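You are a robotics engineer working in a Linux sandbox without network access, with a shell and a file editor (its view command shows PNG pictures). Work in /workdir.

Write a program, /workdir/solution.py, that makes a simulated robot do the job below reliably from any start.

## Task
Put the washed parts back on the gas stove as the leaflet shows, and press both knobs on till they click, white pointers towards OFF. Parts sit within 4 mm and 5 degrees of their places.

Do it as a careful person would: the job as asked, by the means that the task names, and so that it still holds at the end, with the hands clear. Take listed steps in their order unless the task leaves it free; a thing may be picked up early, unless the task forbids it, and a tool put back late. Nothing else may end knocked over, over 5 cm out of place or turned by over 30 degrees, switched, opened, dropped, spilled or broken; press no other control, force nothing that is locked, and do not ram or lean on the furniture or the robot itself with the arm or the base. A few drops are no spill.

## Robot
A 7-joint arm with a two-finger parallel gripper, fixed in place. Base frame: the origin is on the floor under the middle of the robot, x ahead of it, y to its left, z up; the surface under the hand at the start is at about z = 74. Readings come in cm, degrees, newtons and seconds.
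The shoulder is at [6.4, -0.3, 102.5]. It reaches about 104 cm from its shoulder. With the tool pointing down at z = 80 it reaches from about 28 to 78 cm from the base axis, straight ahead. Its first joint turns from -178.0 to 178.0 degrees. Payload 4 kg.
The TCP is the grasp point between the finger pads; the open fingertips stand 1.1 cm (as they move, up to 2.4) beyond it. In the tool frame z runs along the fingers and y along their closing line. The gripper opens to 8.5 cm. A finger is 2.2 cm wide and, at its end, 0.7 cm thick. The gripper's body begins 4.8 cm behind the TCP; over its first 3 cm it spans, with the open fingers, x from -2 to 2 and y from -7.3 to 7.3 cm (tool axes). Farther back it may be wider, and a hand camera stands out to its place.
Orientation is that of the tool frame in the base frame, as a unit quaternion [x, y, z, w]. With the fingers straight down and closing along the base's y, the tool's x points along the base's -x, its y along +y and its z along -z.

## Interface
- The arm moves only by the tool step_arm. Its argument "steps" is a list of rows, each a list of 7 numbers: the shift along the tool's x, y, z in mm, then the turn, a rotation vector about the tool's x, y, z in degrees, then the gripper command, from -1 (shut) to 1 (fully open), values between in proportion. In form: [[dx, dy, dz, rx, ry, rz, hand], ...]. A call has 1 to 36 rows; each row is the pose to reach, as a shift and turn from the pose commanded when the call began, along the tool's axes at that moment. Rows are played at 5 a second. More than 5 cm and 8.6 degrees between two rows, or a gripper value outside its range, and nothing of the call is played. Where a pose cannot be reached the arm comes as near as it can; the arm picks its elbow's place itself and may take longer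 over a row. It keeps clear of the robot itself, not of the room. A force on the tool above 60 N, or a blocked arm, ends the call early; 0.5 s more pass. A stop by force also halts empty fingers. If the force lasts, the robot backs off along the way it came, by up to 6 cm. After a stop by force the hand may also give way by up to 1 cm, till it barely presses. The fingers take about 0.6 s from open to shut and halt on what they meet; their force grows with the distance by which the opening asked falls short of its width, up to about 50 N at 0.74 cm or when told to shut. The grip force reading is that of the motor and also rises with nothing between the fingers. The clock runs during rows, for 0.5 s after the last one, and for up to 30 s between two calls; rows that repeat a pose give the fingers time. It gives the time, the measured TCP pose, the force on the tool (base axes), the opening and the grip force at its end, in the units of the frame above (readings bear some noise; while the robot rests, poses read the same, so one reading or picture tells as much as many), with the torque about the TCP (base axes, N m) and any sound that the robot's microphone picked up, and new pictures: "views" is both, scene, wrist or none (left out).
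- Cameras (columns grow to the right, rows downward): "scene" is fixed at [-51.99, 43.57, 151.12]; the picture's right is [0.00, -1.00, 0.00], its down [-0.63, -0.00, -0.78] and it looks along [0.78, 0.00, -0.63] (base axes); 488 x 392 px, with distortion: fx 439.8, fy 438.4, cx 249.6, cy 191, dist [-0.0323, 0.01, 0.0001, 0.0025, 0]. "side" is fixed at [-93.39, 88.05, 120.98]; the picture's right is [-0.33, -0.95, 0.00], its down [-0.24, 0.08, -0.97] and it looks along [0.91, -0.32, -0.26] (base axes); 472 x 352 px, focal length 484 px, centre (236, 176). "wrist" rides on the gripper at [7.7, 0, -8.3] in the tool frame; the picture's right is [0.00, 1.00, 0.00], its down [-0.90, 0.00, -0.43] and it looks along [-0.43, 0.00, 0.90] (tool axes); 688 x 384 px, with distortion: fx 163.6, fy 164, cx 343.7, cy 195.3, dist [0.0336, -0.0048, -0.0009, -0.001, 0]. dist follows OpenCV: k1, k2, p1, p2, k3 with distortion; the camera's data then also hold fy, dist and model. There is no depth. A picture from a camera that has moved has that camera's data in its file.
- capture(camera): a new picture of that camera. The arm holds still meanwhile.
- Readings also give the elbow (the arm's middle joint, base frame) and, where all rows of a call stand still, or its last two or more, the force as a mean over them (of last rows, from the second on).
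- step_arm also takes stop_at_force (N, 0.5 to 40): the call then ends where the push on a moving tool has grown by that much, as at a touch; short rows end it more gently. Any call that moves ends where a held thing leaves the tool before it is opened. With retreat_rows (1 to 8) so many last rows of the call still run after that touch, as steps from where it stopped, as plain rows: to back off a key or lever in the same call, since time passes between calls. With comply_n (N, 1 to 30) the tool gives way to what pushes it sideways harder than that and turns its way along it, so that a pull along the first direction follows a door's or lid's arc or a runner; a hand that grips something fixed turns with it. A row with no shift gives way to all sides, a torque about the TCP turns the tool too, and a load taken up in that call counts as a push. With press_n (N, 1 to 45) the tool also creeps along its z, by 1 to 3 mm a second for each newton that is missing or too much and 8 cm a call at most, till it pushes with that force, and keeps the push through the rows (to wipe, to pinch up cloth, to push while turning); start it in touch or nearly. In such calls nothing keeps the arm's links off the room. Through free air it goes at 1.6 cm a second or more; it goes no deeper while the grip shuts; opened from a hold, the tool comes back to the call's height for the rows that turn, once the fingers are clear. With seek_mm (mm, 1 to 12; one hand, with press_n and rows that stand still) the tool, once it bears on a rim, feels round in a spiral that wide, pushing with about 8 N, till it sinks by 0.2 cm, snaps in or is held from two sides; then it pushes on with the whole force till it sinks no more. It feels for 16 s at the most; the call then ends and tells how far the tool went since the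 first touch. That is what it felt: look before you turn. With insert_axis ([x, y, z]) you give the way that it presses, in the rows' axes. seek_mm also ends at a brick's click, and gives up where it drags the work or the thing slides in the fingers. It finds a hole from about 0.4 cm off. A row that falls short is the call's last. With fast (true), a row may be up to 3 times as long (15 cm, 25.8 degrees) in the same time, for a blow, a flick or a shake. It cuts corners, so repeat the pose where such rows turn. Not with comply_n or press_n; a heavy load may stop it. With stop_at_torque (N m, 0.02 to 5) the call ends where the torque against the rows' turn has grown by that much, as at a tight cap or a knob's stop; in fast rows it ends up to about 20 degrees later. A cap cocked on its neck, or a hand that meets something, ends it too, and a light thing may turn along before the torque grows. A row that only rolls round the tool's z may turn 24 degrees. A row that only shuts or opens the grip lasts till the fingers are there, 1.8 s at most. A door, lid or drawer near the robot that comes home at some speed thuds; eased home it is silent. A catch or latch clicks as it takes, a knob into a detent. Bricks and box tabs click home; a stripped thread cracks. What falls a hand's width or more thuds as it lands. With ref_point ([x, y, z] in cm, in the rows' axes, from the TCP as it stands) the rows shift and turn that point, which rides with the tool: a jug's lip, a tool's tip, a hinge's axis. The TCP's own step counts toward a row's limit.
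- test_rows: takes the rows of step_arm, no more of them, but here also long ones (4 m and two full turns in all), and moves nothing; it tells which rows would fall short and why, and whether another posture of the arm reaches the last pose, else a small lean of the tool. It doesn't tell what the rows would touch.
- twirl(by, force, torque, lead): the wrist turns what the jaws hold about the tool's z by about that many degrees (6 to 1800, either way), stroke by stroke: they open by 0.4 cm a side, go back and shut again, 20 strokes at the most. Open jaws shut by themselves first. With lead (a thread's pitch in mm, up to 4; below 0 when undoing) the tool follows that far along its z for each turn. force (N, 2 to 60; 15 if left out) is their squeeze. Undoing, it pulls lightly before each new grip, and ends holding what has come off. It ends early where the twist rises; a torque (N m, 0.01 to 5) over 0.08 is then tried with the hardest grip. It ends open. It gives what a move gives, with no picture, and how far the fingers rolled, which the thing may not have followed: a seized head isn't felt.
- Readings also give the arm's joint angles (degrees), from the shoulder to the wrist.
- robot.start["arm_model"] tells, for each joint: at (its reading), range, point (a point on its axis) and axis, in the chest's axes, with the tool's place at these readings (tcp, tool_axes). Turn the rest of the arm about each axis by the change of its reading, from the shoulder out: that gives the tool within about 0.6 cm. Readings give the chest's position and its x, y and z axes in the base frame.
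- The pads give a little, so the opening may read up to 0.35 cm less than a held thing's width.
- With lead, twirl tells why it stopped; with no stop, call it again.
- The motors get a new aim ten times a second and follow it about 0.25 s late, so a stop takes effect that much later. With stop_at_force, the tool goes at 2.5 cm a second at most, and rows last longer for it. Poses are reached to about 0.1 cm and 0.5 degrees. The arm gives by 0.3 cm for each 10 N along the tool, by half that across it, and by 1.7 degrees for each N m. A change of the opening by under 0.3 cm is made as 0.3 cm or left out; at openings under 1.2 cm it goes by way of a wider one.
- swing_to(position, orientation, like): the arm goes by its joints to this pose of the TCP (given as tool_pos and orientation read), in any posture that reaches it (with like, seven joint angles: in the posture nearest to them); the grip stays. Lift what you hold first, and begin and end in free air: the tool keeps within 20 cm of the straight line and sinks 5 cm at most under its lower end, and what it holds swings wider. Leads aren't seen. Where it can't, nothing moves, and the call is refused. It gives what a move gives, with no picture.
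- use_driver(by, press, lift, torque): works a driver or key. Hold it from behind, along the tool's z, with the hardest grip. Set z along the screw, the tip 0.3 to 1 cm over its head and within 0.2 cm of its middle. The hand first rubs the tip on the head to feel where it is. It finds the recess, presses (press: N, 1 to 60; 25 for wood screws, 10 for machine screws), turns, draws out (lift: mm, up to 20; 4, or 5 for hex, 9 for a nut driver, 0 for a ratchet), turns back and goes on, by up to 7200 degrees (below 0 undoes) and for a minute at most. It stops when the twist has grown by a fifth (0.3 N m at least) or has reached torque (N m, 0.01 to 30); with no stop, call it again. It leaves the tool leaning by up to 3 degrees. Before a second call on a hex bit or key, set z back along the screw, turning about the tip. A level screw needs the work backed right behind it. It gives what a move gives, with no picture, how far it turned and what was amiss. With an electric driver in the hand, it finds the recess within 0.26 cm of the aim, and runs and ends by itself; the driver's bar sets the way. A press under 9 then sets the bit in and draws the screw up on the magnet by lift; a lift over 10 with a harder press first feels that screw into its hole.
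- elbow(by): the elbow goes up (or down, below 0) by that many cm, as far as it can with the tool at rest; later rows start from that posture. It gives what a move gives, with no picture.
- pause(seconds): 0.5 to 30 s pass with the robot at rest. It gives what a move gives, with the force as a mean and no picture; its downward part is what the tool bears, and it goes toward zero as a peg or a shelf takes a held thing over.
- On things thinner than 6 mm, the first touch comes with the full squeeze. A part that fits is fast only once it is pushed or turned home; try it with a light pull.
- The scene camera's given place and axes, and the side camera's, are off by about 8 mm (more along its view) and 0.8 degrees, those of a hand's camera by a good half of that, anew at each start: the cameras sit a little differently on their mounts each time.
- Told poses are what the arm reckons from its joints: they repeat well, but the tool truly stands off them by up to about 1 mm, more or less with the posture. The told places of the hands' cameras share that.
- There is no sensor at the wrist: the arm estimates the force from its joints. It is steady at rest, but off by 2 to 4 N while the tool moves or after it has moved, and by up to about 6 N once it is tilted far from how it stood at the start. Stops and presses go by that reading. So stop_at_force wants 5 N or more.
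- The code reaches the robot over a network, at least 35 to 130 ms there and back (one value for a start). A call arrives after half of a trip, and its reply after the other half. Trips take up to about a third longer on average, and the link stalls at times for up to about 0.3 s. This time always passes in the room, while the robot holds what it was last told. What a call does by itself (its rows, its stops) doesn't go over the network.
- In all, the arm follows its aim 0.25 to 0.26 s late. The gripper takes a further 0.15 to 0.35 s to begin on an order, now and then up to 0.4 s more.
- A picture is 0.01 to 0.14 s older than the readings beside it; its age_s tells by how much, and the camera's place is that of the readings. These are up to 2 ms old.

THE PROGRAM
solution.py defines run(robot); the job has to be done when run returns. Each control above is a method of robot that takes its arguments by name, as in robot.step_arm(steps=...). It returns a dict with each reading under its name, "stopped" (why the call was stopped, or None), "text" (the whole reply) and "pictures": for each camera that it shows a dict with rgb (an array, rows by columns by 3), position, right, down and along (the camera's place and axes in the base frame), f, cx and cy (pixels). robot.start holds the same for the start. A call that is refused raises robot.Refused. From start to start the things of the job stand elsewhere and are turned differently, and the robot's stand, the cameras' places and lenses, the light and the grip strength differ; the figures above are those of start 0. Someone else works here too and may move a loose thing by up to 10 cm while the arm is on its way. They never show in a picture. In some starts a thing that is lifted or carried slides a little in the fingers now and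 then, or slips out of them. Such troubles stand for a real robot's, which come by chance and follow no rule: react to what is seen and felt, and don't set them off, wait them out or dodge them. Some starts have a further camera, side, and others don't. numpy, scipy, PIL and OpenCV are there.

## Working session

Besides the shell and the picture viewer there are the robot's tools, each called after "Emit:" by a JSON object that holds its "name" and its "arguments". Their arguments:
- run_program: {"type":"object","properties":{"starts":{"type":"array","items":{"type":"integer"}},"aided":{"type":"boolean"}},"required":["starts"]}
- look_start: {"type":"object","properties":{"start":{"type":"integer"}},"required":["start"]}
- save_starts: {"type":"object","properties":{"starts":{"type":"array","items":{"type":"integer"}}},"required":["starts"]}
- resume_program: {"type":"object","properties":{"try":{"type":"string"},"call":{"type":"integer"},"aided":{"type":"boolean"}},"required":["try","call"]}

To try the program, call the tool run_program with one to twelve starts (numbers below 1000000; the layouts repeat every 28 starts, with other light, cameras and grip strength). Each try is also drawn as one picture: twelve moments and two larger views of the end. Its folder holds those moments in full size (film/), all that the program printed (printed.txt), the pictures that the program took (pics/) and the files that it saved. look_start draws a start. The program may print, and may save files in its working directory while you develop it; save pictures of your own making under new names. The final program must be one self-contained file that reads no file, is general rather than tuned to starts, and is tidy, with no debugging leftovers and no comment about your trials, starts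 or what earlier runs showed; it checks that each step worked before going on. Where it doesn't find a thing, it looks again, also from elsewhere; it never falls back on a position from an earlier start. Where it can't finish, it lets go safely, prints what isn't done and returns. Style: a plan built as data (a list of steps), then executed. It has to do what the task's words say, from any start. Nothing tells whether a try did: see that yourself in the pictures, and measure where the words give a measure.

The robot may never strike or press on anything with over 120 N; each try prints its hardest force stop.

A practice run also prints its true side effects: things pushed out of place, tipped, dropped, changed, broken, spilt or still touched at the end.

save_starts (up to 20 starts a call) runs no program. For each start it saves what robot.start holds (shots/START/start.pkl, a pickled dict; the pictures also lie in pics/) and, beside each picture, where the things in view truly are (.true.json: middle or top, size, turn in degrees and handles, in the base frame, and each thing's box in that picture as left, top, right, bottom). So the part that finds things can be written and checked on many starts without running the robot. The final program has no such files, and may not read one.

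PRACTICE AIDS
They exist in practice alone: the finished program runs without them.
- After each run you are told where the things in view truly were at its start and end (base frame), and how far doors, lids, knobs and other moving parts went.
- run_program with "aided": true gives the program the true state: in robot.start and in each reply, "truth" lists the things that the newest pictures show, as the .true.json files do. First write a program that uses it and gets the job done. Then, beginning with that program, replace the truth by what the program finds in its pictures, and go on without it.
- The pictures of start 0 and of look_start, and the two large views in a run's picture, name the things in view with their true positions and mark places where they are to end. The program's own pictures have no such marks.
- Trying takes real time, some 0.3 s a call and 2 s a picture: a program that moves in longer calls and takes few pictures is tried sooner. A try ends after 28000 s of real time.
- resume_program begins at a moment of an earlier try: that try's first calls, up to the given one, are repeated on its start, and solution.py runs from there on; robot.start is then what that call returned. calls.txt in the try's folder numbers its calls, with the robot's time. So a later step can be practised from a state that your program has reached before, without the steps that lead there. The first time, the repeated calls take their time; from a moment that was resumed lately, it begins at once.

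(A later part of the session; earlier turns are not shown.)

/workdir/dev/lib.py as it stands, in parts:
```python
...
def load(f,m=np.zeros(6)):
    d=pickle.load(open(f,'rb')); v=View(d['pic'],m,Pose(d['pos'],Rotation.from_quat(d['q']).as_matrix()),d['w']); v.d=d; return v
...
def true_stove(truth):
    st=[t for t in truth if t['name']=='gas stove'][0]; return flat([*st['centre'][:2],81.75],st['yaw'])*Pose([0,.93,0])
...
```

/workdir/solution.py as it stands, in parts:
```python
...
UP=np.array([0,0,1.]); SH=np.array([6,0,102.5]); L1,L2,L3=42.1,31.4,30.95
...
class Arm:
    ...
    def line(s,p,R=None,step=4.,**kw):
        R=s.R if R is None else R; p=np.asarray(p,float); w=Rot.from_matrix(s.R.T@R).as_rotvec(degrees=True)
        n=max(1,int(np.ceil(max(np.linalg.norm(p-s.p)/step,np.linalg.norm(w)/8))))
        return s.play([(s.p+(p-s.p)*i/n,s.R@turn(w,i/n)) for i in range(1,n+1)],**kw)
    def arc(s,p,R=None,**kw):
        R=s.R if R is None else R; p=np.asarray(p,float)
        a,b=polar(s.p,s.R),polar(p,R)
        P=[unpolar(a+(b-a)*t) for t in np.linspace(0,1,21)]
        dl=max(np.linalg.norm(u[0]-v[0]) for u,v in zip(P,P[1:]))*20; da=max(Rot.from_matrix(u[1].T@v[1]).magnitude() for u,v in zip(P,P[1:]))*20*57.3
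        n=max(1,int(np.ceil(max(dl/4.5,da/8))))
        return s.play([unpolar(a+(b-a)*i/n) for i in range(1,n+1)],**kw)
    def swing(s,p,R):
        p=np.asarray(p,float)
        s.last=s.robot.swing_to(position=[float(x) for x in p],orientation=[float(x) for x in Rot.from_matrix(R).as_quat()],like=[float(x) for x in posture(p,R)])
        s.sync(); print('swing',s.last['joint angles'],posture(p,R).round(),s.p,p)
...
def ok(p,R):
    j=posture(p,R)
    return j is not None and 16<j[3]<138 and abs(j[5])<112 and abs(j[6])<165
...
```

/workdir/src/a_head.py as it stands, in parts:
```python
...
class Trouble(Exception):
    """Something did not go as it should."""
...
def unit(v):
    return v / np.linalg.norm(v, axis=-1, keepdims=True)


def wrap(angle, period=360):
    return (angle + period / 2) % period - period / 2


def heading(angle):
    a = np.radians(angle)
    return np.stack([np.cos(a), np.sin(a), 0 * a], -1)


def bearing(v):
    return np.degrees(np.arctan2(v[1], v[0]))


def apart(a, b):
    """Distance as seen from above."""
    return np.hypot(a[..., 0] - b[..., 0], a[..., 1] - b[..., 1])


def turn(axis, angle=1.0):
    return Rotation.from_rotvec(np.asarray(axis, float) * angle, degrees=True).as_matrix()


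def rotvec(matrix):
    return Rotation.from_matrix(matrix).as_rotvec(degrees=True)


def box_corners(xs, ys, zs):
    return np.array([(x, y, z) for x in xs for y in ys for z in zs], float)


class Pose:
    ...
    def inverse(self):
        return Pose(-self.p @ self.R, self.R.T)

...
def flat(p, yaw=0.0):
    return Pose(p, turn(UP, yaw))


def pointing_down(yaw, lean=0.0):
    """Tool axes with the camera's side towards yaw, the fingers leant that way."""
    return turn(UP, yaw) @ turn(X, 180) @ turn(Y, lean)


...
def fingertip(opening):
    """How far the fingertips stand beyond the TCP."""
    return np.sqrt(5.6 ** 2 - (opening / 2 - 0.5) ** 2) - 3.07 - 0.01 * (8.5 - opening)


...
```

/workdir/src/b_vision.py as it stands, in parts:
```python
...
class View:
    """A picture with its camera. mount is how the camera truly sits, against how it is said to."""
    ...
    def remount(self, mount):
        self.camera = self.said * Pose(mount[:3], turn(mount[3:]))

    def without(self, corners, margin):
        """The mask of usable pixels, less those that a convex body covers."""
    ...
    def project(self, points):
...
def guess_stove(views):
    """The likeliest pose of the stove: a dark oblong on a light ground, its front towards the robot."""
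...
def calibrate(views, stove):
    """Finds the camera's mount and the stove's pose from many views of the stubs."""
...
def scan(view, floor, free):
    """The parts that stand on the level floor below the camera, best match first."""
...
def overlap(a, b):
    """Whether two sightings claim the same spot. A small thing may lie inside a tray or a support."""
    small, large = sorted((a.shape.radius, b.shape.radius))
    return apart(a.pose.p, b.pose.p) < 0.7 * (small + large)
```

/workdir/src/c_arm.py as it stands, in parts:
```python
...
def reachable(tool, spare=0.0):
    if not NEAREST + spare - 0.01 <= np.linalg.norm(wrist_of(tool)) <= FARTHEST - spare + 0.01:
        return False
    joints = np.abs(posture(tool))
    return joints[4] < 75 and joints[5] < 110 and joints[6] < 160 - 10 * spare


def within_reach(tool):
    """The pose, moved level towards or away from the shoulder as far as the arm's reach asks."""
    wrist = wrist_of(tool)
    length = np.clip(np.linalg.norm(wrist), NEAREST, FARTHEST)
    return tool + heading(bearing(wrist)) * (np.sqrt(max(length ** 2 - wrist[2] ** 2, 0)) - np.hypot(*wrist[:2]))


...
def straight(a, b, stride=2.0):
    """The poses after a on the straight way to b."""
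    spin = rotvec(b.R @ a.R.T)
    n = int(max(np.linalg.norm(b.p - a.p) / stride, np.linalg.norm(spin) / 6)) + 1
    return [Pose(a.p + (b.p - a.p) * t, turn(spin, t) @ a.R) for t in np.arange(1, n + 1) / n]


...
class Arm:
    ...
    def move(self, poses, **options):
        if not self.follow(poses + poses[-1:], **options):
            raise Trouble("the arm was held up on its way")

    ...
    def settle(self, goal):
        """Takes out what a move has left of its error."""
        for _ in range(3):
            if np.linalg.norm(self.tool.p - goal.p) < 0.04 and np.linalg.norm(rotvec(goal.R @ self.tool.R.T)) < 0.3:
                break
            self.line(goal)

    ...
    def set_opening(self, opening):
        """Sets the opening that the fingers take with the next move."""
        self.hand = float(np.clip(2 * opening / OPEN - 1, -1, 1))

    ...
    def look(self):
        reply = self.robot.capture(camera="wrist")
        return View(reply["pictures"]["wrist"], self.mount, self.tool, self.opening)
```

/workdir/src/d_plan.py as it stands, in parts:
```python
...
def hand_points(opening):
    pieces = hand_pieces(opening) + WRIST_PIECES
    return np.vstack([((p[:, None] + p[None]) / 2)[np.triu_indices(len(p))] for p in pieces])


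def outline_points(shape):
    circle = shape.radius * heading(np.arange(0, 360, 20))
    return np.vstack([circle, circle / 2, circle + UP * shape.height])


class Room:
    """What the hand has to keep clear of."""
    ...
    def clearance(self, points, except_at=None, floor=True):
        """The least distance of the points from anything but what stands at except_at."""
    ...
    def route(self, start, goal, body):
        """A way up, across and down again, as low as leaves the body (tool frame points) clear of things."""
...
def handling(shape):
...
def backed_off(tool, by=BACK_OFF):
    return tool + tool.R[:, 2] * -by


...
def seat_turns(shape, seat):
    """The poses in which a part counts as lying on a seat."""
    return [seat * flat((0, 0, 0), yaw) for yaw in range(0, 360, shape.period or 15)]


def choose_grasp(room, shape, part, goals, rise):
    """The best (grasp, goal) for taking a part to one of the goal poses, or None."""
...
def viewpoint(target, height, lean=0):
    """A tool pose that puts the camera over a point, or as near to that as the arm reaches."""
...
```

```bash
cd /workdir && cat solution.py | head -120; ls runs; ls runs/007_start0 | head -80; cat runs/007_start0/calls.txt | head -20
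```

```text
import numpy as np, cv2, pickle
from scipy.spatial.transform import Rotation as Rot
UP=np.array([0,0,1.]); SH=np.array([6,0,102.5]); L1,L2,L3=42.1,31.4,30.95
def unit(v):
    v=np.asarray(v,float); return v/np.linalg.norm(v)
def wrap(a): return (a+180)%360-180
def heading(a): a=np.radians(a); return np.array([np.cos(a),np.sin(a),0])
def bearing(v): return np.degrees(np.arctan2(v[1],v[0]))
def turn(axis,deg): return Rot.from_rotvec(np.asarray(axis,float)*np.radians(deg)).as_matrix()
def frame(z,x):
    z=unit(z); x=np.asarray(x,float); x=unit(x-z*(x@z)); return np.stack([x,np.cross(z,x),z],1)
def down(yaw,lean=0):
    return frame(-UP,heading(yaw))@turn([0,1,0],lean)
def posture(p,R):
    w=p-L3*R[:,2]-SH; d=np.linalg.norm(w)
    if not abs(L1-L2)<d<L1+L2: return None
    j1=bearing(w); j4=180-np.degrees(np.arccos((L1*L1+L2*L2-d*d)/(2*L1*L2)))
    j2=90-np.degrees(np.arcsin(w[2]/d)+np.arccos((L1*L1+d*d-L2*L2)/(2*L1*d)))
    s=np.radians(j2+j4); h=heading(j1); f=h*np.sin(s)+UP*np.cos(s); side=np.cross(UP,h); z=R[:,2]
    j6=np.degrees(np.arccos(np.clip(f@z,-1,1))); ax=unit(np.cross(f,z))
    j5=np.degrees(np.arctan2(np.cross(ax,side)@f,ax@side))
    if abs(j5)>120: j5,j6,ax=wrap(j5+180),-j6,-ax
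    x0=np.cross(z,ax)
    j7=np.degrees(np.arctan2(np.cross(R[:,0],x0)@z,x0@R[:,0]))
    return np.array([j1,j2,0,j4,j5,j6,j7])
def polar(p,R):
    az=bearing(p-SH); L=turn(UP,-az)@R; ax=np.cross(-UP,L[:,2]); s=np.linalg.norm(ax)
    t=ax*(np.degrees(np.arctan2(s,-L[2,2]))/s if s>1e-9 else 0)
    roll=bearing(turn(-t,1)@L[:,0])
    j=posture(p,R)
    if j is not None: roll=j[6]+wrap(roll-j[6])
    return np.array([az,np.hypot(*(p-SH)[:2]),p[2],t[0],t[1],roll])
def unpolar(v):
    return np.array([*(SH+v[1]*heading(v[0]))[:2],v[2]]),turn(UP,v[0])@turn([v[3],v[4],0],1)@down(v[5])
class Arm:
    def __init__(s,robot):
        s.robot=robot; s.last=robot.start; s.sync(); s.hand=1.0; s.n=0
    def sync(s):
        s.p=np.array(s.last['tool_pos'],float); s.R=Rot.from_quat(s.last['orientation']).as_matrix()
    def play(s,poses,views='none',**kw):
        for k in range(0,len(poses),36):
            ch=poses[k:k+36]
            rows=[[float(x) for x in (*(10*s.R.T@(p-s.p)),*Rot.from_matrix(s.R.T@R).as_rotvec(degrees=True),s.hand)] for p,R in ch]
            s.last=s.robot.step_arm(steps=rows,views=views,**kw)
            s.p,s.R=ch[-1]
            err=np.linalg.norm(s.p-s.last['tool_pos'])
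            if s.last['stopped'] or err>1:
                print('stop',s.last['stopped'],round(err,2),s.last['tool_pos'],s.last['force'],s.last['joint angles'],[l for l in s.last['text'].split('\n') if 'reach' in l]); s.sync(); return False
        return True
    def line(s,p,R=None,step=4.,**kw):
        R=s.R if R is None else R; p=np.asarray(p,float); w=Rot.from_matrix(s.R.T@R).as_rotvec(degrees=True)
        n=max(1,int(np.ceil(max(np.linalg.norm(p-s.p)/step,np.linalg.norm(w)/8))))
        return s.play([(s.p+(p-s.p)*i/n,s.R@turn(w,i/n)) for i in range(1,n+1)],**kw)
    def arc(s,p,R=None,**kw):
        R=s.R if R is None else R; p=np.asarray(p,float)
        a,b=polar(s.p,s.R),polar(p,R)
        P=[unpolar(a+(b-a)*t) for t in np.linspace(0,1,21)]
        dl=max(np.linalg.norm(u[0]-v[0]) for u,v in zip(P,P[1:]))*20; da=max(Rot.from_matrix(u[1].T@v[1]).magnitude() for u,v in zip(P,P[1:]))*20*57.3
        n=max(1,int(np.ceil(max(dl/4.5,da/8))))
        return s.play([unpolar(a+(b-a)*i/n) for i in range(1,n+1)],**kw)
    def swing(s,p,R):
        p=np.asarray(p,float)
        s.last=s.robot.swing_to(position=[float(x) for x in p],orientation=[float(x) for x in Rot.from_matrix(R).as_quat()],like=[float(x) for x in posture(p,R)])
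        s.sync(); print('swing',s.last['joint angles'],posture(p,R).round(),s.p,p)
    def grip(s,w):
        s.hand=float(np.clip(w/8.5*2-1,-1,1)); s.play([(s.p,s.R)])
    def shot(s,name,cam='wrist'):
        r=s.robot.capture(camera=cam)
        pic=r['pictures'][cam]
        pickle.dump(dict(pic=pic,pos=s.last['tool_pos'],q=s.last['orientation'],truth=r.get('truth'),w=s.last['gripper_width']),open(f'{name}.pkl','wb'))
        return pic
def ext(w): return 1.1+np.sqrt(5.715**2-(w/2-.5)**2)-4.31
CAM=np.array([7.7,0,-8.3])
def ok(p,R):
    j=posture(p,R)
    return j is not None and 16<j[3]<138 and abs(j[5])<112 and abs(j[6])<165
def view(pt,h,rolls=(0,45,-45,90,-90)):
    az=bearing(pt-SH)
    for back in (0,3,6,9,12):
      for lean in (0,10,20,30,40):
        for roll in rolls:
            R=turn(np.cross(-UP,heading(az)),lean)@down(az+roll)
            p=pt+UP*h-heading(az)*back-R@CAM
            if ok(p,R): return p,R
def run(robot):
    a=Arm(robot)
    pickle.dump(robot.start,open('start.pkl','wb'))
    T={t['name']:t for t in robot.start['truth']}
    st=T['gas stove']; yaw=st['yaw']; c=np.array([*st['centre'][:2],0]); S=turn(UP,yaw)
    W=lambda *p: S@np.array(p,float)+c
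    az=bearing(c-SH)
    a.swing(SH*[1,1,0]+48*heading(az)+UP*102,down(az))
    def go(p,R,name):
        a.arc(p,R); a.play([(a.p,a.R)]); a.shot(name)
        E.append([*(a.last['tool_pos']-a.p),*Rot.from_matrix(Rot.from_quat(a.last['orientation']).as_matrix()@a.R.T).as_rotvec(degrees=True),a.last['joint angles'][2]])
    E=[]
    for i,(x,y) in enumerate([(0,-18),(-20,-20),(-42,-14),(-40,2),(20,-20),(42,-14),(40,2)]):
        go(*view(W(x,y,74),36),f'survey{i}')
    go(*view(W(0,-8,74),36),f'survey7')
    for i,(z,roll,lean) in enumerate([(89,-140,0),(89,-70,0),(89,0,0),(89,70,0),(89,140,0),(97,90,0),(97,0,25),(97,-90,0),(89,0,30),(89,-90,25),(89,90,25)]):
        R=turn(np.cross(-UP,heading(az)),lean)@down(az+roll)
        go(W(0,-6,z),R,f'cal{i}')
    for k,(x,y) in enumerate([(-14,1),(14,1),(0,-9)]):
        go(*view(W(x,y,83.6),14),f'stub{k}')
    a.line(a.p+UP*5)
    for t in sorted(robot.start['truth'],key=lambda t:bearing(np.array(t['centre'])-SH)):
        n=t['name']
        if n in('gas stove','leaflet'): continue
        p=np.array(t['centre']); name=n.replace(' ','_')+('%d'%p[1] if 'knob' in n else '')
        p[2]=74
        q,R=view(p,24); go(q,R,name+'_hi')
        q,R=view(p,20 if 'supp' in n else 18); go(q-R[:,0]*[1,1,0]*(-6 if ok(q+R[:,0]*[1,1,0]*6,R) else 3),R,name+'_lo')
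        a.line(a.p+UP*4-heading(bearing(a.p-SH))*2)
    E=np.array(E); print('ERR',np.abs(E).max(0).round(2),E.std(0).round(2))
    r=robot.elbow(by=10); print(r['joint angles'],r['tool_pos'],a.last['joint angles'],a.last['tool_pos'])
002_start1
004_start22
005_start4
006_start4
007_start0
007_start15
007_start22
cal0.pkl
cal1.pkl
cal10.pkl
cal2.pkl
cal3.pkl
cal4.pkl
cal5.pkl
cal6.pkl
cal7.pkl
cal8.pkl
cal9.pkl
calls.txt
film
film.png
large_brass_burner_ring_hi.pkl
large_brass_burner_ring_lo.pkl
large_burner_cap_hi.pkl
large_burner_cap_lo.pkl
large_burner_cup_hi.pkl
large_burner_cup_lo.pkl
large_drip_tray_hi.pkl
large_drip_tray_lo.pkl
large_pan_support_hi.pkl
large_pan_support_lo.pkl
mount.pk
pics
printed.txt
small_brass_burner_ring_hi.pkl
small_brass_burner_ring_lo.pkl
small_burner_cap_hi.pkl
small_burner_cap_lo.pkl
small_burner_cup_hi.pkl
small_burner_cup_lo.pkl
small_drip_tray_hi.pkl
small_drip_tray_lo.pkl
small_pan_support_hi.pkl
small_pan_support_lo.pkl
solution.py
start.pkl
stove_knob2_hi.pkl
stove_knob2_lo.pkl
stove_knob78_hi.pkl
stove_knob78_lo.pkl
stub0.pkl
stub1.pkl
stub2.pkl
survey0.pkl
survey1.pkl
survey2.pkl
survey3.pkl
survey4.pkl
survey5.pkl
survey6.pkl
survey7.pkl
1 7.1 s swing_to
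2 8.0 s step_arm
3 8.8 s step_arm
4 8.8 s capture
5 10.6 s step_arm
6 11.3 s step_arm
7 11.4 s capture
8 13.5 s step_arm
9 14.2 s step_arm
10 14.3 s capture
11 16.0 s step_arm
12 16.7 s step_arm
13 16.8 s capture
14 21.1 s step_arm
15 21.9 s step_arm
16 21.9 s capture
17 24.5 s step_arm
18 26.0 s step_arm
19 26.0 s capture
20 28.3 s step_arm
```

View /workdir/start0/pics/000_scene.png

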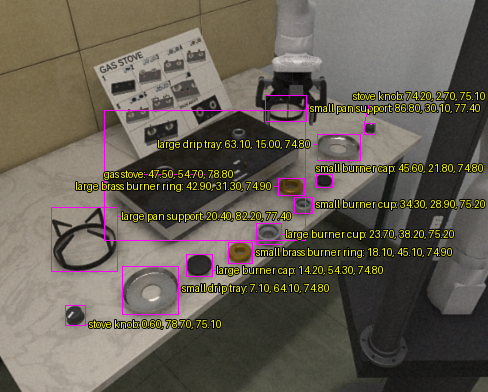

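```bash
cd /workdir && cat > /tmp/t1.py <<'EOF'
exec(open('/workdir/dev/lib.py').read())
def calibration_poses(stove):
    poses=[]
    for (stub,_,_),rolls in zip(STUBS,(1,-1)):
        target=stove(stub); angle=bearing(target-SHOULDER)
        for roll,lean,side in ((-130,0,0),(-70,25,0),(-30,0,-20),(0,30,0),(30,0,20),(80,10,0),(130,20,0))[::rolls]:
            axes=turn(heading(angle+90),-lean)@turn(heading(angle),side)@pointing_down(angle+roll)
            sight=axes@unit(np.array([-0.15,0,1]))
            poses.append(within_reach(Pose(target-sight*16/-sight[2]-axes@CAMERA_ON_TOOL,axes)))
    return poses
for s in range(0,28,1):
    st=pickle.load(open(f'shots/{s}/start.pkl','rb'))
    import json
    tr=json.load(open(glob.glob(f'shots/{s}/pics/*scene*.true.json')[0]))
    tr=tr if isinstance(tr,list) else tr['things']
    S=true_stove(tr); room=Room(S)
    pic=dict(st['pictures']['wrist']); T0=Pose(st['tool_pos'],Rotation.from_quat(st['orientation']).as_matrix())
    v0=View(pic,np.zeros(6),T0); rel=T0.inverse()*v0.said
    seen=[];ok=[];cl=[]
    for T in calibration_poses(S):
        c=T*rel; p=dict(pic); p.update(position=c.p,right=c.R[:,0],down=c.R[:,1],along=c.R[:,2])
        v=View(p,np.zeros(6),T); ok.append(reachable(T)); cl.append(room.clearance(T(hand_points(8.5))))
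        for stub,i,o in STUBS:
            if v.at(v.free,S(stub)+o*heading(np.arange(0,360,15))).min()>=1: seen.append((v,stub))
    def f(x):
        out=[]
        for v,stub in seen:
            v.remount(x[:6]); out.append(v.project(flat(x[6:9],x[9])(stub)))
        return np.concatenate(out)
    x0=np.r_[np.zeros(6),S.p,S.yaw]; J=np.array([(f(x0+1e-3*e)-f(x0))/1e-3 for e in np.eye(10)]).T
    print(s,len(seen),sum(ok),round(min(cl),1),np.sqrt(np.diag(np.linalg.inv(J.T@J)))*3, round(apart(S.p,SHOULDER)),round(wrap(S.yaw+90-bearing(S.p-SHOULDER))))
EOF
python3 /tmp/t1.py
```

```text
0 18 14 5.2 [0.14 0.24 0.28 0.66 0.26 0.38 0.09 0.09 0.26 0.34] 70 -7
1 18 14 5.2 [0.13 0.24 0.28 0.68 0.26 0.38 0.09 0.09 0.26 0.33] 61 6
2 17 14 5.2 [0.14 0.34 0.28 1.03 0.28 0.42 0.09 0.09 0.26 0.34] 64 -9
3 18 14 5.2 [0.13 0.24 0.28 0.67 0.25 0.38 0.09 0.09 0.26 0.34] 66 4
4 18 14 5.2 [0.13 0.24 0.27 0.69 0.25 0.38 0.09 0.08 0.26 0.33] 57 -1
5 18 14 5.2 [0.13 0.24 0.28 0.68 0.25 0.38 0.09 0.09 0.26 0.33] 58 -1
6 18 14 5.2 [0.13 0.31 0.27 0.87 0.25 0.38 0.08 0.09 0.26 0.34] 67 -12
7 18 14 5.2 [0.13 0.24 0.28 0.67 0.25 0.38 0.09 0.09 0.26 0.33] 62 -4
8 18 14 5.2 [0.13 0.24 0.28 0.67 0.26 0.38 0.09 0.09 0.26 0.33] 65 5
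9 18 14 5.2 [0.13 0.24 0.28 0.67 0.25 0.38 0.1  0.08 0.26 0.34] 67 -2
10 18 14 5.2 [0.13 0.24 0.28 0.67 0.26 0.37 0.09 0.09 0.26 0.33] 63 5
11 18 14 5.2 [0.13 0.24 0.28 0.67 0.26 0.38 0.09 0.09 0.26 0.34] 69 -5
12 18 14 5.2 [0.13 0.31 0.27 0.89 0.25 0.38 0.09 0.09 0.26 0.34] 63 -10
13 18 14 5.2 [0.13 0.24 0.27 0.67 0.27 0.37 0.09 0.08 0.26 0.33] 60 -8
14 18 14 5.2 [0.13 0.24 0.27 0.68 0.25 0.38 0.09 0.09 0.26 0.33] 58 -2
15 18 14 5.2 [0.14 0.24 0.28 0.66 0.27 0.38 0.09 0.09 0.26 0.34] 70 -7
16 18 14 5.2 [0.13 0.24 0.28 0.67 0.25 0.38 0.09 0.09 0.26 0.34] 70 -3
17 18 14 5.2 [0.13 0.24 0.28 0.67 0.25 0.38 0.09 0.09 0.26 0.34] 68 2
18 18 14 5.2 [0.13 0.24 0.27 0.69 0.25 0.38 0.09 0.08 0.26 0.33] 57 0
19 18 14 5.2 [0.13 0.24 0.27 0.69 0.25 0.38 0.09 0.09 0.26 0.33] 57 3
20 18 14 5.2 [0.13 0.32 0.27 0.9  0.25 0.38 0.1  0.08 0.26 0.34] 61 -11
21 18 14 5.2 [0.13 0.31 0.27 0.88 0.25 0.38 0.09 0.09 0.26 0.34] 65 -10
22 18 14 5.2 [0.13 0.24 0.27 0.67 0.27 0.38 0.09 0.08 0.26 0.33] 59 -8
23 18 14 5.2 [0.13 0.24 0.28 0.67 0.25 0.38 0.09 0.09 0.26 0.34] 66 -2
24 18 14 5.2 [0.13 0.24 0.27 0.69 0.25 0.38 0.09 0.09 0.26 0.33] 57 1
25 19 14 5.2 [0.13 0.22 0.26 0.58 0.24 0.35 0.08 0.09 0.25 0.33] 58 -9
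26 18 14 5.2 [0.13 0.24 0.28 0.67 0.25 0.38 0.09 0.09 0.26 0.34] 69 4
27 18 14 5.2 [0.13 0.24 0.28 0.67 0.25 0.38 0.09 0.09 0.26 0.33] 65 -4
```

```bash
cd /workdir && cat >> src/d_plan.py <<'EOF'
def calibration_poses(stove):
    """Tool poses that show each stub to the camera from many sides."""
    attitudes = [(-130, 0, 0), (-70, 25, 0), (-30, 0, -20), (0, 30, 0), (30, 0, 20), (80, 10, 0), (130, 20, 0)]
    poses = []
    for (stub, _, _), order in zip(STUBS, (-1, 1)):
        angle = bearing(stove(stub) - SHOULDER)
        for roll, lean, side in attitudes[::order]:
            axes = turn(heading(angle + 90), -lean) @ turn(heading(angle), side) @ pointing_down(angle + roll)
            sight = axes @ (-0.15, 0, 1)
            poses.append(within_reach(Pose(stove(stub) + sight * 16 / sight[2] - axes @ CAMERA_ON_TOOL, axes)))
    return poses


EOF
cat > src/e_job.py <<'EOF'
# ------------------------------------------------------------------- the job

SURVEY = [(-40, 2), (-42, -14), (0, -18), (42, -14), (40, 2)]


class Job:
    def __init__(self, robot):
        self.arm, self.start = Arm(robot), robot.start["pictures"]
        self.room = self.shape = self.held = None

    # Getting about and looking

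    def travel(self, goal):
        body = hand_points(max(self.arm.opening, (self.arm.hand + 1) * OPEN / 2))
        if self.held is not None:
            body = np.vstack([body, self.held(outline_points(self.shape))])
        self.arm.move(self.room.route(self.arm.tool, goal, body))

    def find_stove(self):
        arm = self.arm
        scene = View(self.start["scene"])
        stove = guess_stove([scene, View(self.start["wrist"], tool=arm.tool)])
        angle = bearing(stove.p - SHOULDER)
        arm.swing(Pose(SHOULDER + 46 * heading(angle), pointing_down(angle)))
        for height in (30, 38, 24):
            arm.move(arc(arm.tool, viewpoint(stove(GLASS_MIDDLE - 5 * Y), height)))
            stove, views = guess_stove([arm.look()]), []
            for pose in calibration_poses(stove):
                arm.move(arc(arm.tool, pose))
                views.append(arm.look())
            try:
                arm.mount, stove = calibrate(views, stove)
                self.room = Room(stove)
                return
            except Trouble:
                continue
        raise Trouble("the stove was not found")

    def inspect(self, point, height, lean=0):
        """Looks at the counter from over a point, and brings the list of loose parts up to date."""
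        room = self.room
        self.travel(viewpoint(np.array([*point[:2], room.counter]), height, lean))
        view = self.arm.look()
        free = view.without(room.stove(GLASS_MIDDLE + box_corners((-25, 25), (-13.5, 13.5), (0, -7))), 1)
        found = scan(view, room.counter, free)

        def outdated(old):
            plain = view.at(free, old.pose(outline_points(old.shape))).mean() > 0.9
            return ((plain and apart(old.pose.p, view.camera.p) < 0.7 * height)
                    or any(overlap(old, new) and new.score > old.score - 0.15 for new in found))

        kept = [old for old in room.loose if not outdated(old)]
        room.loose = kept + [new for new in found if not any(overlap(old, new) for old in kept)]
        return found

    def survey(self):
        for x, y in SURVEY:
            self.inspect(self.room.stove((x, y, 0)), 36, 15 if y > 0 else 0)

    def locate(self, shape, seat):
        """A fresh sighting of a loose part of that shape."""
        for _ in range(3):
            for _ in range(3):
                known = [s for s in self.room.loose if s.shape is shape]
                if not known:
                    break
                old = min(known, key=lambda s: apart(s.pose.p, seat.p) / 100 - min(s.score, 0.85))
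                found = [s for s in self.inspect(old.pose.p, 22) if s.shape is shape and apart(s.pose.p, old.pose.p) < 3]
                if found:
                    return found[0]
                self.room.loose = [s for s in self.room.loose if s is not old]
            self.survey()
        raise Trouble("it was not found")

    # Handling a part

    def take(self, shape, part, goals, rise):
        """Grasps and lifts a part; returns the goal that this grasp suits best."""
        arm, h = self.arm, handling(shape)
        choice = choose_grasp(self.room, shape, part, goals, rise)
        if choice is None:
            raise Trouble("there is no way to grasp it")
        grasp, goal = choice
        arm.set_opening(h.opening)
        self.travel(backed_off(part * grasp))
        spin = 2 if shape.period else 0
        part, score = fit(arm.look(), shape, part, (0.2, 0.2, 0, 0, 0, spin))
        if score < MATCH * GOOD_SCORE[shape.kind]:
            raise Trouble("it is no longer where it was seen")
        arm.settle(backed_off(part * grasp))
        if not arm.follow(straight(arm.tool, part * grasp, 0.5) + [part * grasp], stop_at_force=9):
            raise Trouble("the fingers met something on their way down")
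        arm.settle(part * grasp)
        arm.grip(0)
        if abs(arm.opening - h.width) > 0.45:
            raise Trouble("the fingers did not close on it")
        self.shape, self.held = shape, arm.tool.inverse() * part
        self.room.loose = [s for s in self.room.loose if apart(s.pose.p, part.p) > 1]
        arm.line(arm.tool + 2.5 * UP)
        self.measure_held()
        return goal

    def measure_held(self):
        view, tool = self.arm.look(), self.arm.tool
        pivot = tool(UP * (fingertip(self.arm.opening) - 0.5))
        pose, score = fit(view, self.shape, tool * self.held, (0.15, 0.05, 0.15, 1, 3, 1), tool.R, pivot)
        self.held = tool.inverse() * pose

    def put(self, goal):
        arm, h = self.arm, handling(self.shape)
        hover = goal + UP * (h.entry + 1.0)
        self.travel(hover * self.held.inverse())
        self.measure_held()
        arm.settle((goal + UP * (h.entry + 0.4)) * self.held.inverse())
        arm.follow(straight(arm.tool, (goal + UP * -0.6) * self.held.inverse(), 0.15), stop_at_force=7)
        if self.shape.kind == "knob":
            arm.follow([arm.tool] * 10, press_n=30, seek_mm=3)
        arm.grip(h.opening)
        self.held = None
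        self.room.fitted.append(Sighting(self.shape, goal, 1))
        arm.line(backed_off(arm.tool))

    def do(self, step):
        shape, seat = SHAPES[step.part], self.room.stove * flat(step.seat, 90)
        for _ in range(3):
            try:
                part = self.locate(shape, seat).pose
                goal = self.take(shape, part, seat_turns(shape, seat), 7 if shape.kind == "support" else 3.5)
                self.put(goal)
                return
            except Trouble as trouble:
                print(f"{step.title}: {trouble}")
                self.arm.grip(handling(shape).opening)
                self.held = None
                self.arm.line(backed_off(self.arm.tool))


def run(robot):
    job = Job(robot)
    job.find_stove()
    job.survey()
    for step in PLAN:
        job.do(step)
    job.travel(viewpoint(job.room.stove(GLASS_MIDDLE), 30))
    job.arm.look()
EOF
cat > dev/hook.py <<'EOF'


# ---- development hooks
import pickle, sys
np.set_printoptions(precision=2, suppress=True, linewidth=200)
_N = [0]; _TRUTH = [None]; _JOB = [None]
def _short(n):
    w = n.split(); return 'knob' if w[-1] == 'knob' else w[0] + ' ' + w[-1]
def _look(self):
    reply = self.robot.capture(camera="wrist")
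    _TRUTH[0] = reply.get('truth'); _N[0] += 1
    job = _JOB[0]; who = sys._getframe(1).f_code.co_name
    d = dict(pic=reply["pictures"]["wrist"], pos=self.reply['tool_pos'], q=self.reply['orientation'], truth=reply.get('truth'), w=self.opening,
             mount=self.mount, who=who, shape=job.shape and job.shape.name, held=job.held and (job.held.p, job.held.R),
             stove=job.room and (job.room.stove.p, job.room.stove.yaw))
    pickle.dump(d, open(f'v{_N[0]:03d}_{who}.pkl', 'wb'))
    return View(reply["pictures"]["wrist"], self.mount, self.tool, self.opening)
Arm.look = _look
def _err(shape, pose):
    if not _TRUTH[0]: return ''
    c = pose(UP * shape.height / 2)
    ts = [t for t in _TRUTH[0] if _short(t['name']) == shape.name]
    if not ts: return 'no truth'
    t = min(ts, key=lambda t: np.linalg.norm(c - t['centre']))
    return f"err {c - t['centre']} tilt {pose.tilt:.1f}/{t.get('tilt')} yaw {wrap(pose.yaw - t['yaw'], shape.period) if shape.period else 0:.1f}"
_fit = fit
def fit(view, shape, pose, *a, **k):
    out = _fit(view, shape, pose, *a, **k)
    who = sys._getframe(1).f_code.co_name
    if who not in ('measure',):
        print(f"  v{_N[0]} {who} {shape.name} score {out[1]:.2f} moved {view.tool.R.T @ (out[0].p - pose.p)} {view.tool.R.T @ rotvec(out[0].R @ pose.R.T)} | before {_err(shape, pose)} | after {_err(shape, out[0])}")
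    return out
_follow = Arm.follow
def follow(self, poses, **o):
    ok = _follow(self, poses, **o); r = self.reply
    if not ok or o.get('press_n') or 'ound' in r['text'].replace('round', ''):
        print(f"  follow {sys._getframe(1).f_code.co_name} {o} stopped={r['stopped']} short {self.tool.p - poses[-1].p} F {r['force']} w {self.opening} t {r['time']}", {k: v for k, v in r.items() if k not in ('stopped', 'text', 'time', 'tool_pos', 'orientation', 'force', 'ft_torque', 'gripper_width', 'grasp_force', 'joint angles', 'elbow', 'chest position', 'chest axes', 'pictures', 'truth')})
        if o.get('press_n'): print(r['text'])
    return ok
Arm.follow = follow
_init = Job.__init__
def init(self, robot):
    _init(self, robot); _JOB[0] = self
Job.__init__ = init
_do = Job.do
def do(self, step):
    print(f"== {step.title} t={self.arm.reply['time']} joints {self.arm.reply['joint angles']}")
    return _do(self, step)
Job.do = do
_grip = Arm.grip
def grip(self, w):
    job = _JOB[0]
    if job.held is not None and w > 0:
        P = job.room.stove.inverse() * self.tool * job.held
        print(f"  release at {P.p} tilt {P.tilt:.1f} yaw {P.yaw:.1f}")
    _grip(self, w)
    if w == 0: print(f"  grip w {self.opening} f {self.reply['grasp_force']} tilt {self.tool.tilt:.0f}")
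Arm.grip = grip
_fs = Job.find_stove
def fs(self):
    _fs(self); S = self.room.stove
    print('mount', self.arm.mount, 'stove', S.p, round(S.yaw, 2), [(t['centre'], t['yaw']) for t in _TRUTH[0] or [] if t['name'] == 'gas stove'], S((0, -.93, 0)))
Job.find_stove = fs
_sv = Job.survey
def sv(self, *a, **k):
    out = _sv(self, *a, **k)
    print('survey', len(self.room.loose), [(s.shape.name, round(s.score, 2)) for s in self.room.loose])
    return out
Job.survey = sv
EOF
cat > dev/build.sh <<'EOF'
#!/bin/bash
cd /workdir
cat src/*.py > solution.py
[ "$1" = final ] || cat dev/hook.py >> solution.py
python3 -c "import ast;ast.parse(open('/workdir/solution.py').read())" && wc -l solution.py
EOF
chmod +x dev/build.sh; dev/build.sh
cat > /tmp/t2.py <<'EOF'
exec(open('/workdir/dev/lib.py').read())
for s in (0,15,22):
    for k in (0,7):
        v=load(f'runs/007_start{s}/survey{k}.pkl'); S=true_stove(v.d['truth']); G=guess_stove([v]); print(G.p-S.p,wrap(G.yaw-S.yaw))
EOF
python3 /tmp/t2.py
```

```text
1047 solution.py
[0.24 0.07 0.  ] -2.842170943040401e-14
[0.24 0.07 0.  ] -2.842170943040401e-14
[-0.47 -0.32  0.  ] 1.0
[-0.47  0.68  0.  ] 1.0
[ 0.07 -1.42  0.  ] -1.0
[ 0.07 -0.42  0.  ] -1.0
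```

Emit:
{"name": "run_program", "arguments": {"starts": [4], "aided": true}}

```text
start 4: the program ran to its end; ended at 518 s after 303 calls; force stops 0; side effects: none; picture: runs/008_start4/film.png
truly, at the start (base frame, cm): gas stove middle [61.8, 1.6, 78.8], turned -89.0 degrees; large drip tray middle [38.2, -38.8, 74.8], turned -89.0 degrees; large burner cup middle [38.4, 5.1, 75.2], turned -76.0 degrees; large brass burner ring middle [37.2, -12.6, 74.9], turned -101.0 degrees; large burner cap middle [38.2, 30.0, 74.8], turned 114.0 degrees; large pan support middle [67.2, 42.1, 77.4], turned 91.0 degrees; small drip tray middle [39.1, 43.7, 74.8], turned 166.0 degrees; small burner cup middle [40.4, -2.9, 75.2], turned -95.0 degrees; small brass burner ring middle [37.4, 17.5, 74.9], turned -105.0 degrees; small burner cap middle [37.6, -21.5, 74.8], turned -136.0 degrees; small pan support middle [64.4, -41.7, 77.4], turned 108.0 degrees; stove knob middle [54.9, 50.9, 75.1], turned 91.0 degrees; stove knob middle [49.9, -48.6, 75.1], turned -68.0 degrees
truly, at the end (base frame, cm): gas stove middle [61.8, 1.6, 78.8], turned -89.0 degrees; large drip tray middle [62.4, 15.2, 82.6], turned 3.0 degrees; large burner cup middle [62.5, 15.2, 83.8], turned -75.0 degrees; large brass burner ring middle [62.5, 15.2, 85.3], turned -70.0 degrees; large burner cap middle [62.5, 15.2, 86.3], turned 86.0 degrees; large pan support middle [62.4, 15.1, 85.2], turned 91.0 degrees; small drip tray middle [63.0, -11.9, 82.6], turned 94.0 degrees; small burner cup middle [63.1, -11.9, 83.8], turned -109.0 degrees; small brass burner ring middle [63.2, -11.9, 85.3], turned -150.0 degrees; small burner cap middle [63.2, -11.8, 86.3],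 turned -119.0 degrees; small pan support middle [63.0, -11.9, 85.2], turned -179.0 degrees; stove knob middle [50.7, 5.6, 83.0], turned -90.0 degrees; stove knob middle [50.9, -2.8, 83.0], turned -87.0 degrees
n row 10: it sank and bears again, or is held from two sides; the commanded pose is now the measured one
  release at [ -4.36 -12.03  -0.17] tilt 1.5 yaw 89.9
== right knob t=475.8 joints [24.3, 28.5, 25.2, 103.0, -16.0, 49.6, -50.0]
  v69 take knob score 0.62 moved [-0.08  0.06  0.  ] [ 0.   -0.    0.59] | before err [ 0.04  0.01 -0.  ] tilt 0.0/0 yaw 90.5 | after err [-0.05 -0.02 -0.  ] tilt 0.0/0 yaw 89.9
  grip w 3.28 f 39.6 tilt 0
  v70 measure_held knob score 0.61 moved [-0.22  0.04  0.26] [-0.09  0.38  0.29] | before err [-0.04  0.02 -0.04] tilt 0.0/0 yaw 89.9 | after err [-0.27  0.05 -0.3 ] tilt 0.4/0 yaw 89.6
  v71 measure_held knob score 0.55 moved [-0.12 -0.02  0.14] [ 0.24 -1.27 -0.38] | before err [-0.24  0.09 -0.32] tilt 0.3/0 yaw 89.0 | after err [-0.31  0.16 -0.46] tilt 1.0/0 yaw 89.4
  follow put {'stop_at_force': 7} stopped=stopped in row 10: the force on the tool changed by as much as was asked; the commanded pose now lies on the row's line, as far along as the tool got short [-0.02  0.01  1.43] F [-1.0, -0.6, -0.3] w 3.28 t 507.3 {"joints allow a turn about the tool's z of": [200.0, -270.0], 'stopped in row 10': "the force on the tool changed by as much as was asked; the commanded pose now lies on the row's line, as far along as the tool got"}
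  follow put {'press_n': 30, 'seek_mm': 3} stopped=stopped in row 10: it sank and bears again, or is held from two sides; the commanded pose is now the measured one short [-0.28  0.21 -1.25] F [1.1, -0.2, 0.2] w 3.28 t 512.7 {'mean force': [-0.62, -1.09, 7.78], "joints allow a turn about the tool's z of": [200.0, -270.0], 'the tool went since the first touch': [-0.29, 0.19, -1.24], 'heard': 'snap', 'stopped in row 10': 'it sank and bears again, or is held from two sides; the commanded pose is now the measured one'}
time: 512.7
tool_pos: [50.85, -2.77, 84.75]
orientation: [0.942, -0.336, 0.01, -0.001]
force: [1.1, -0.2, 0.2]
mean force: [-0.62, -1.09, 7.78]
ft_torque: [0.11, 0.03, 0.21]
gripper_width: 3.28
grasp_force: 39.9
joint angles: [9.8, 32.6, 19.5, 104.2, -14.7, 44.3, -22.1]
elbow: [28.6, 3.29, 137.8]
joints allow a turn about the tool's z of: [200.0, -270.0]
the tool went since the first touch: [-0.29, 0.19, -1.24]
chest position: [0.0, -0.0, 102.48]
chest axes: [[1.0, 0.0, 0.0], [0.0, 1.0, 0.0], [0.0, 0.0, 1.0]]
heard: snap
stopped in row 10: it sank and bears again, or is held from two sides; the commanded pose is now the measured one
  release at [  3.94 -12.13  -0.32] tilt 0.9 yaw 89.5
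```

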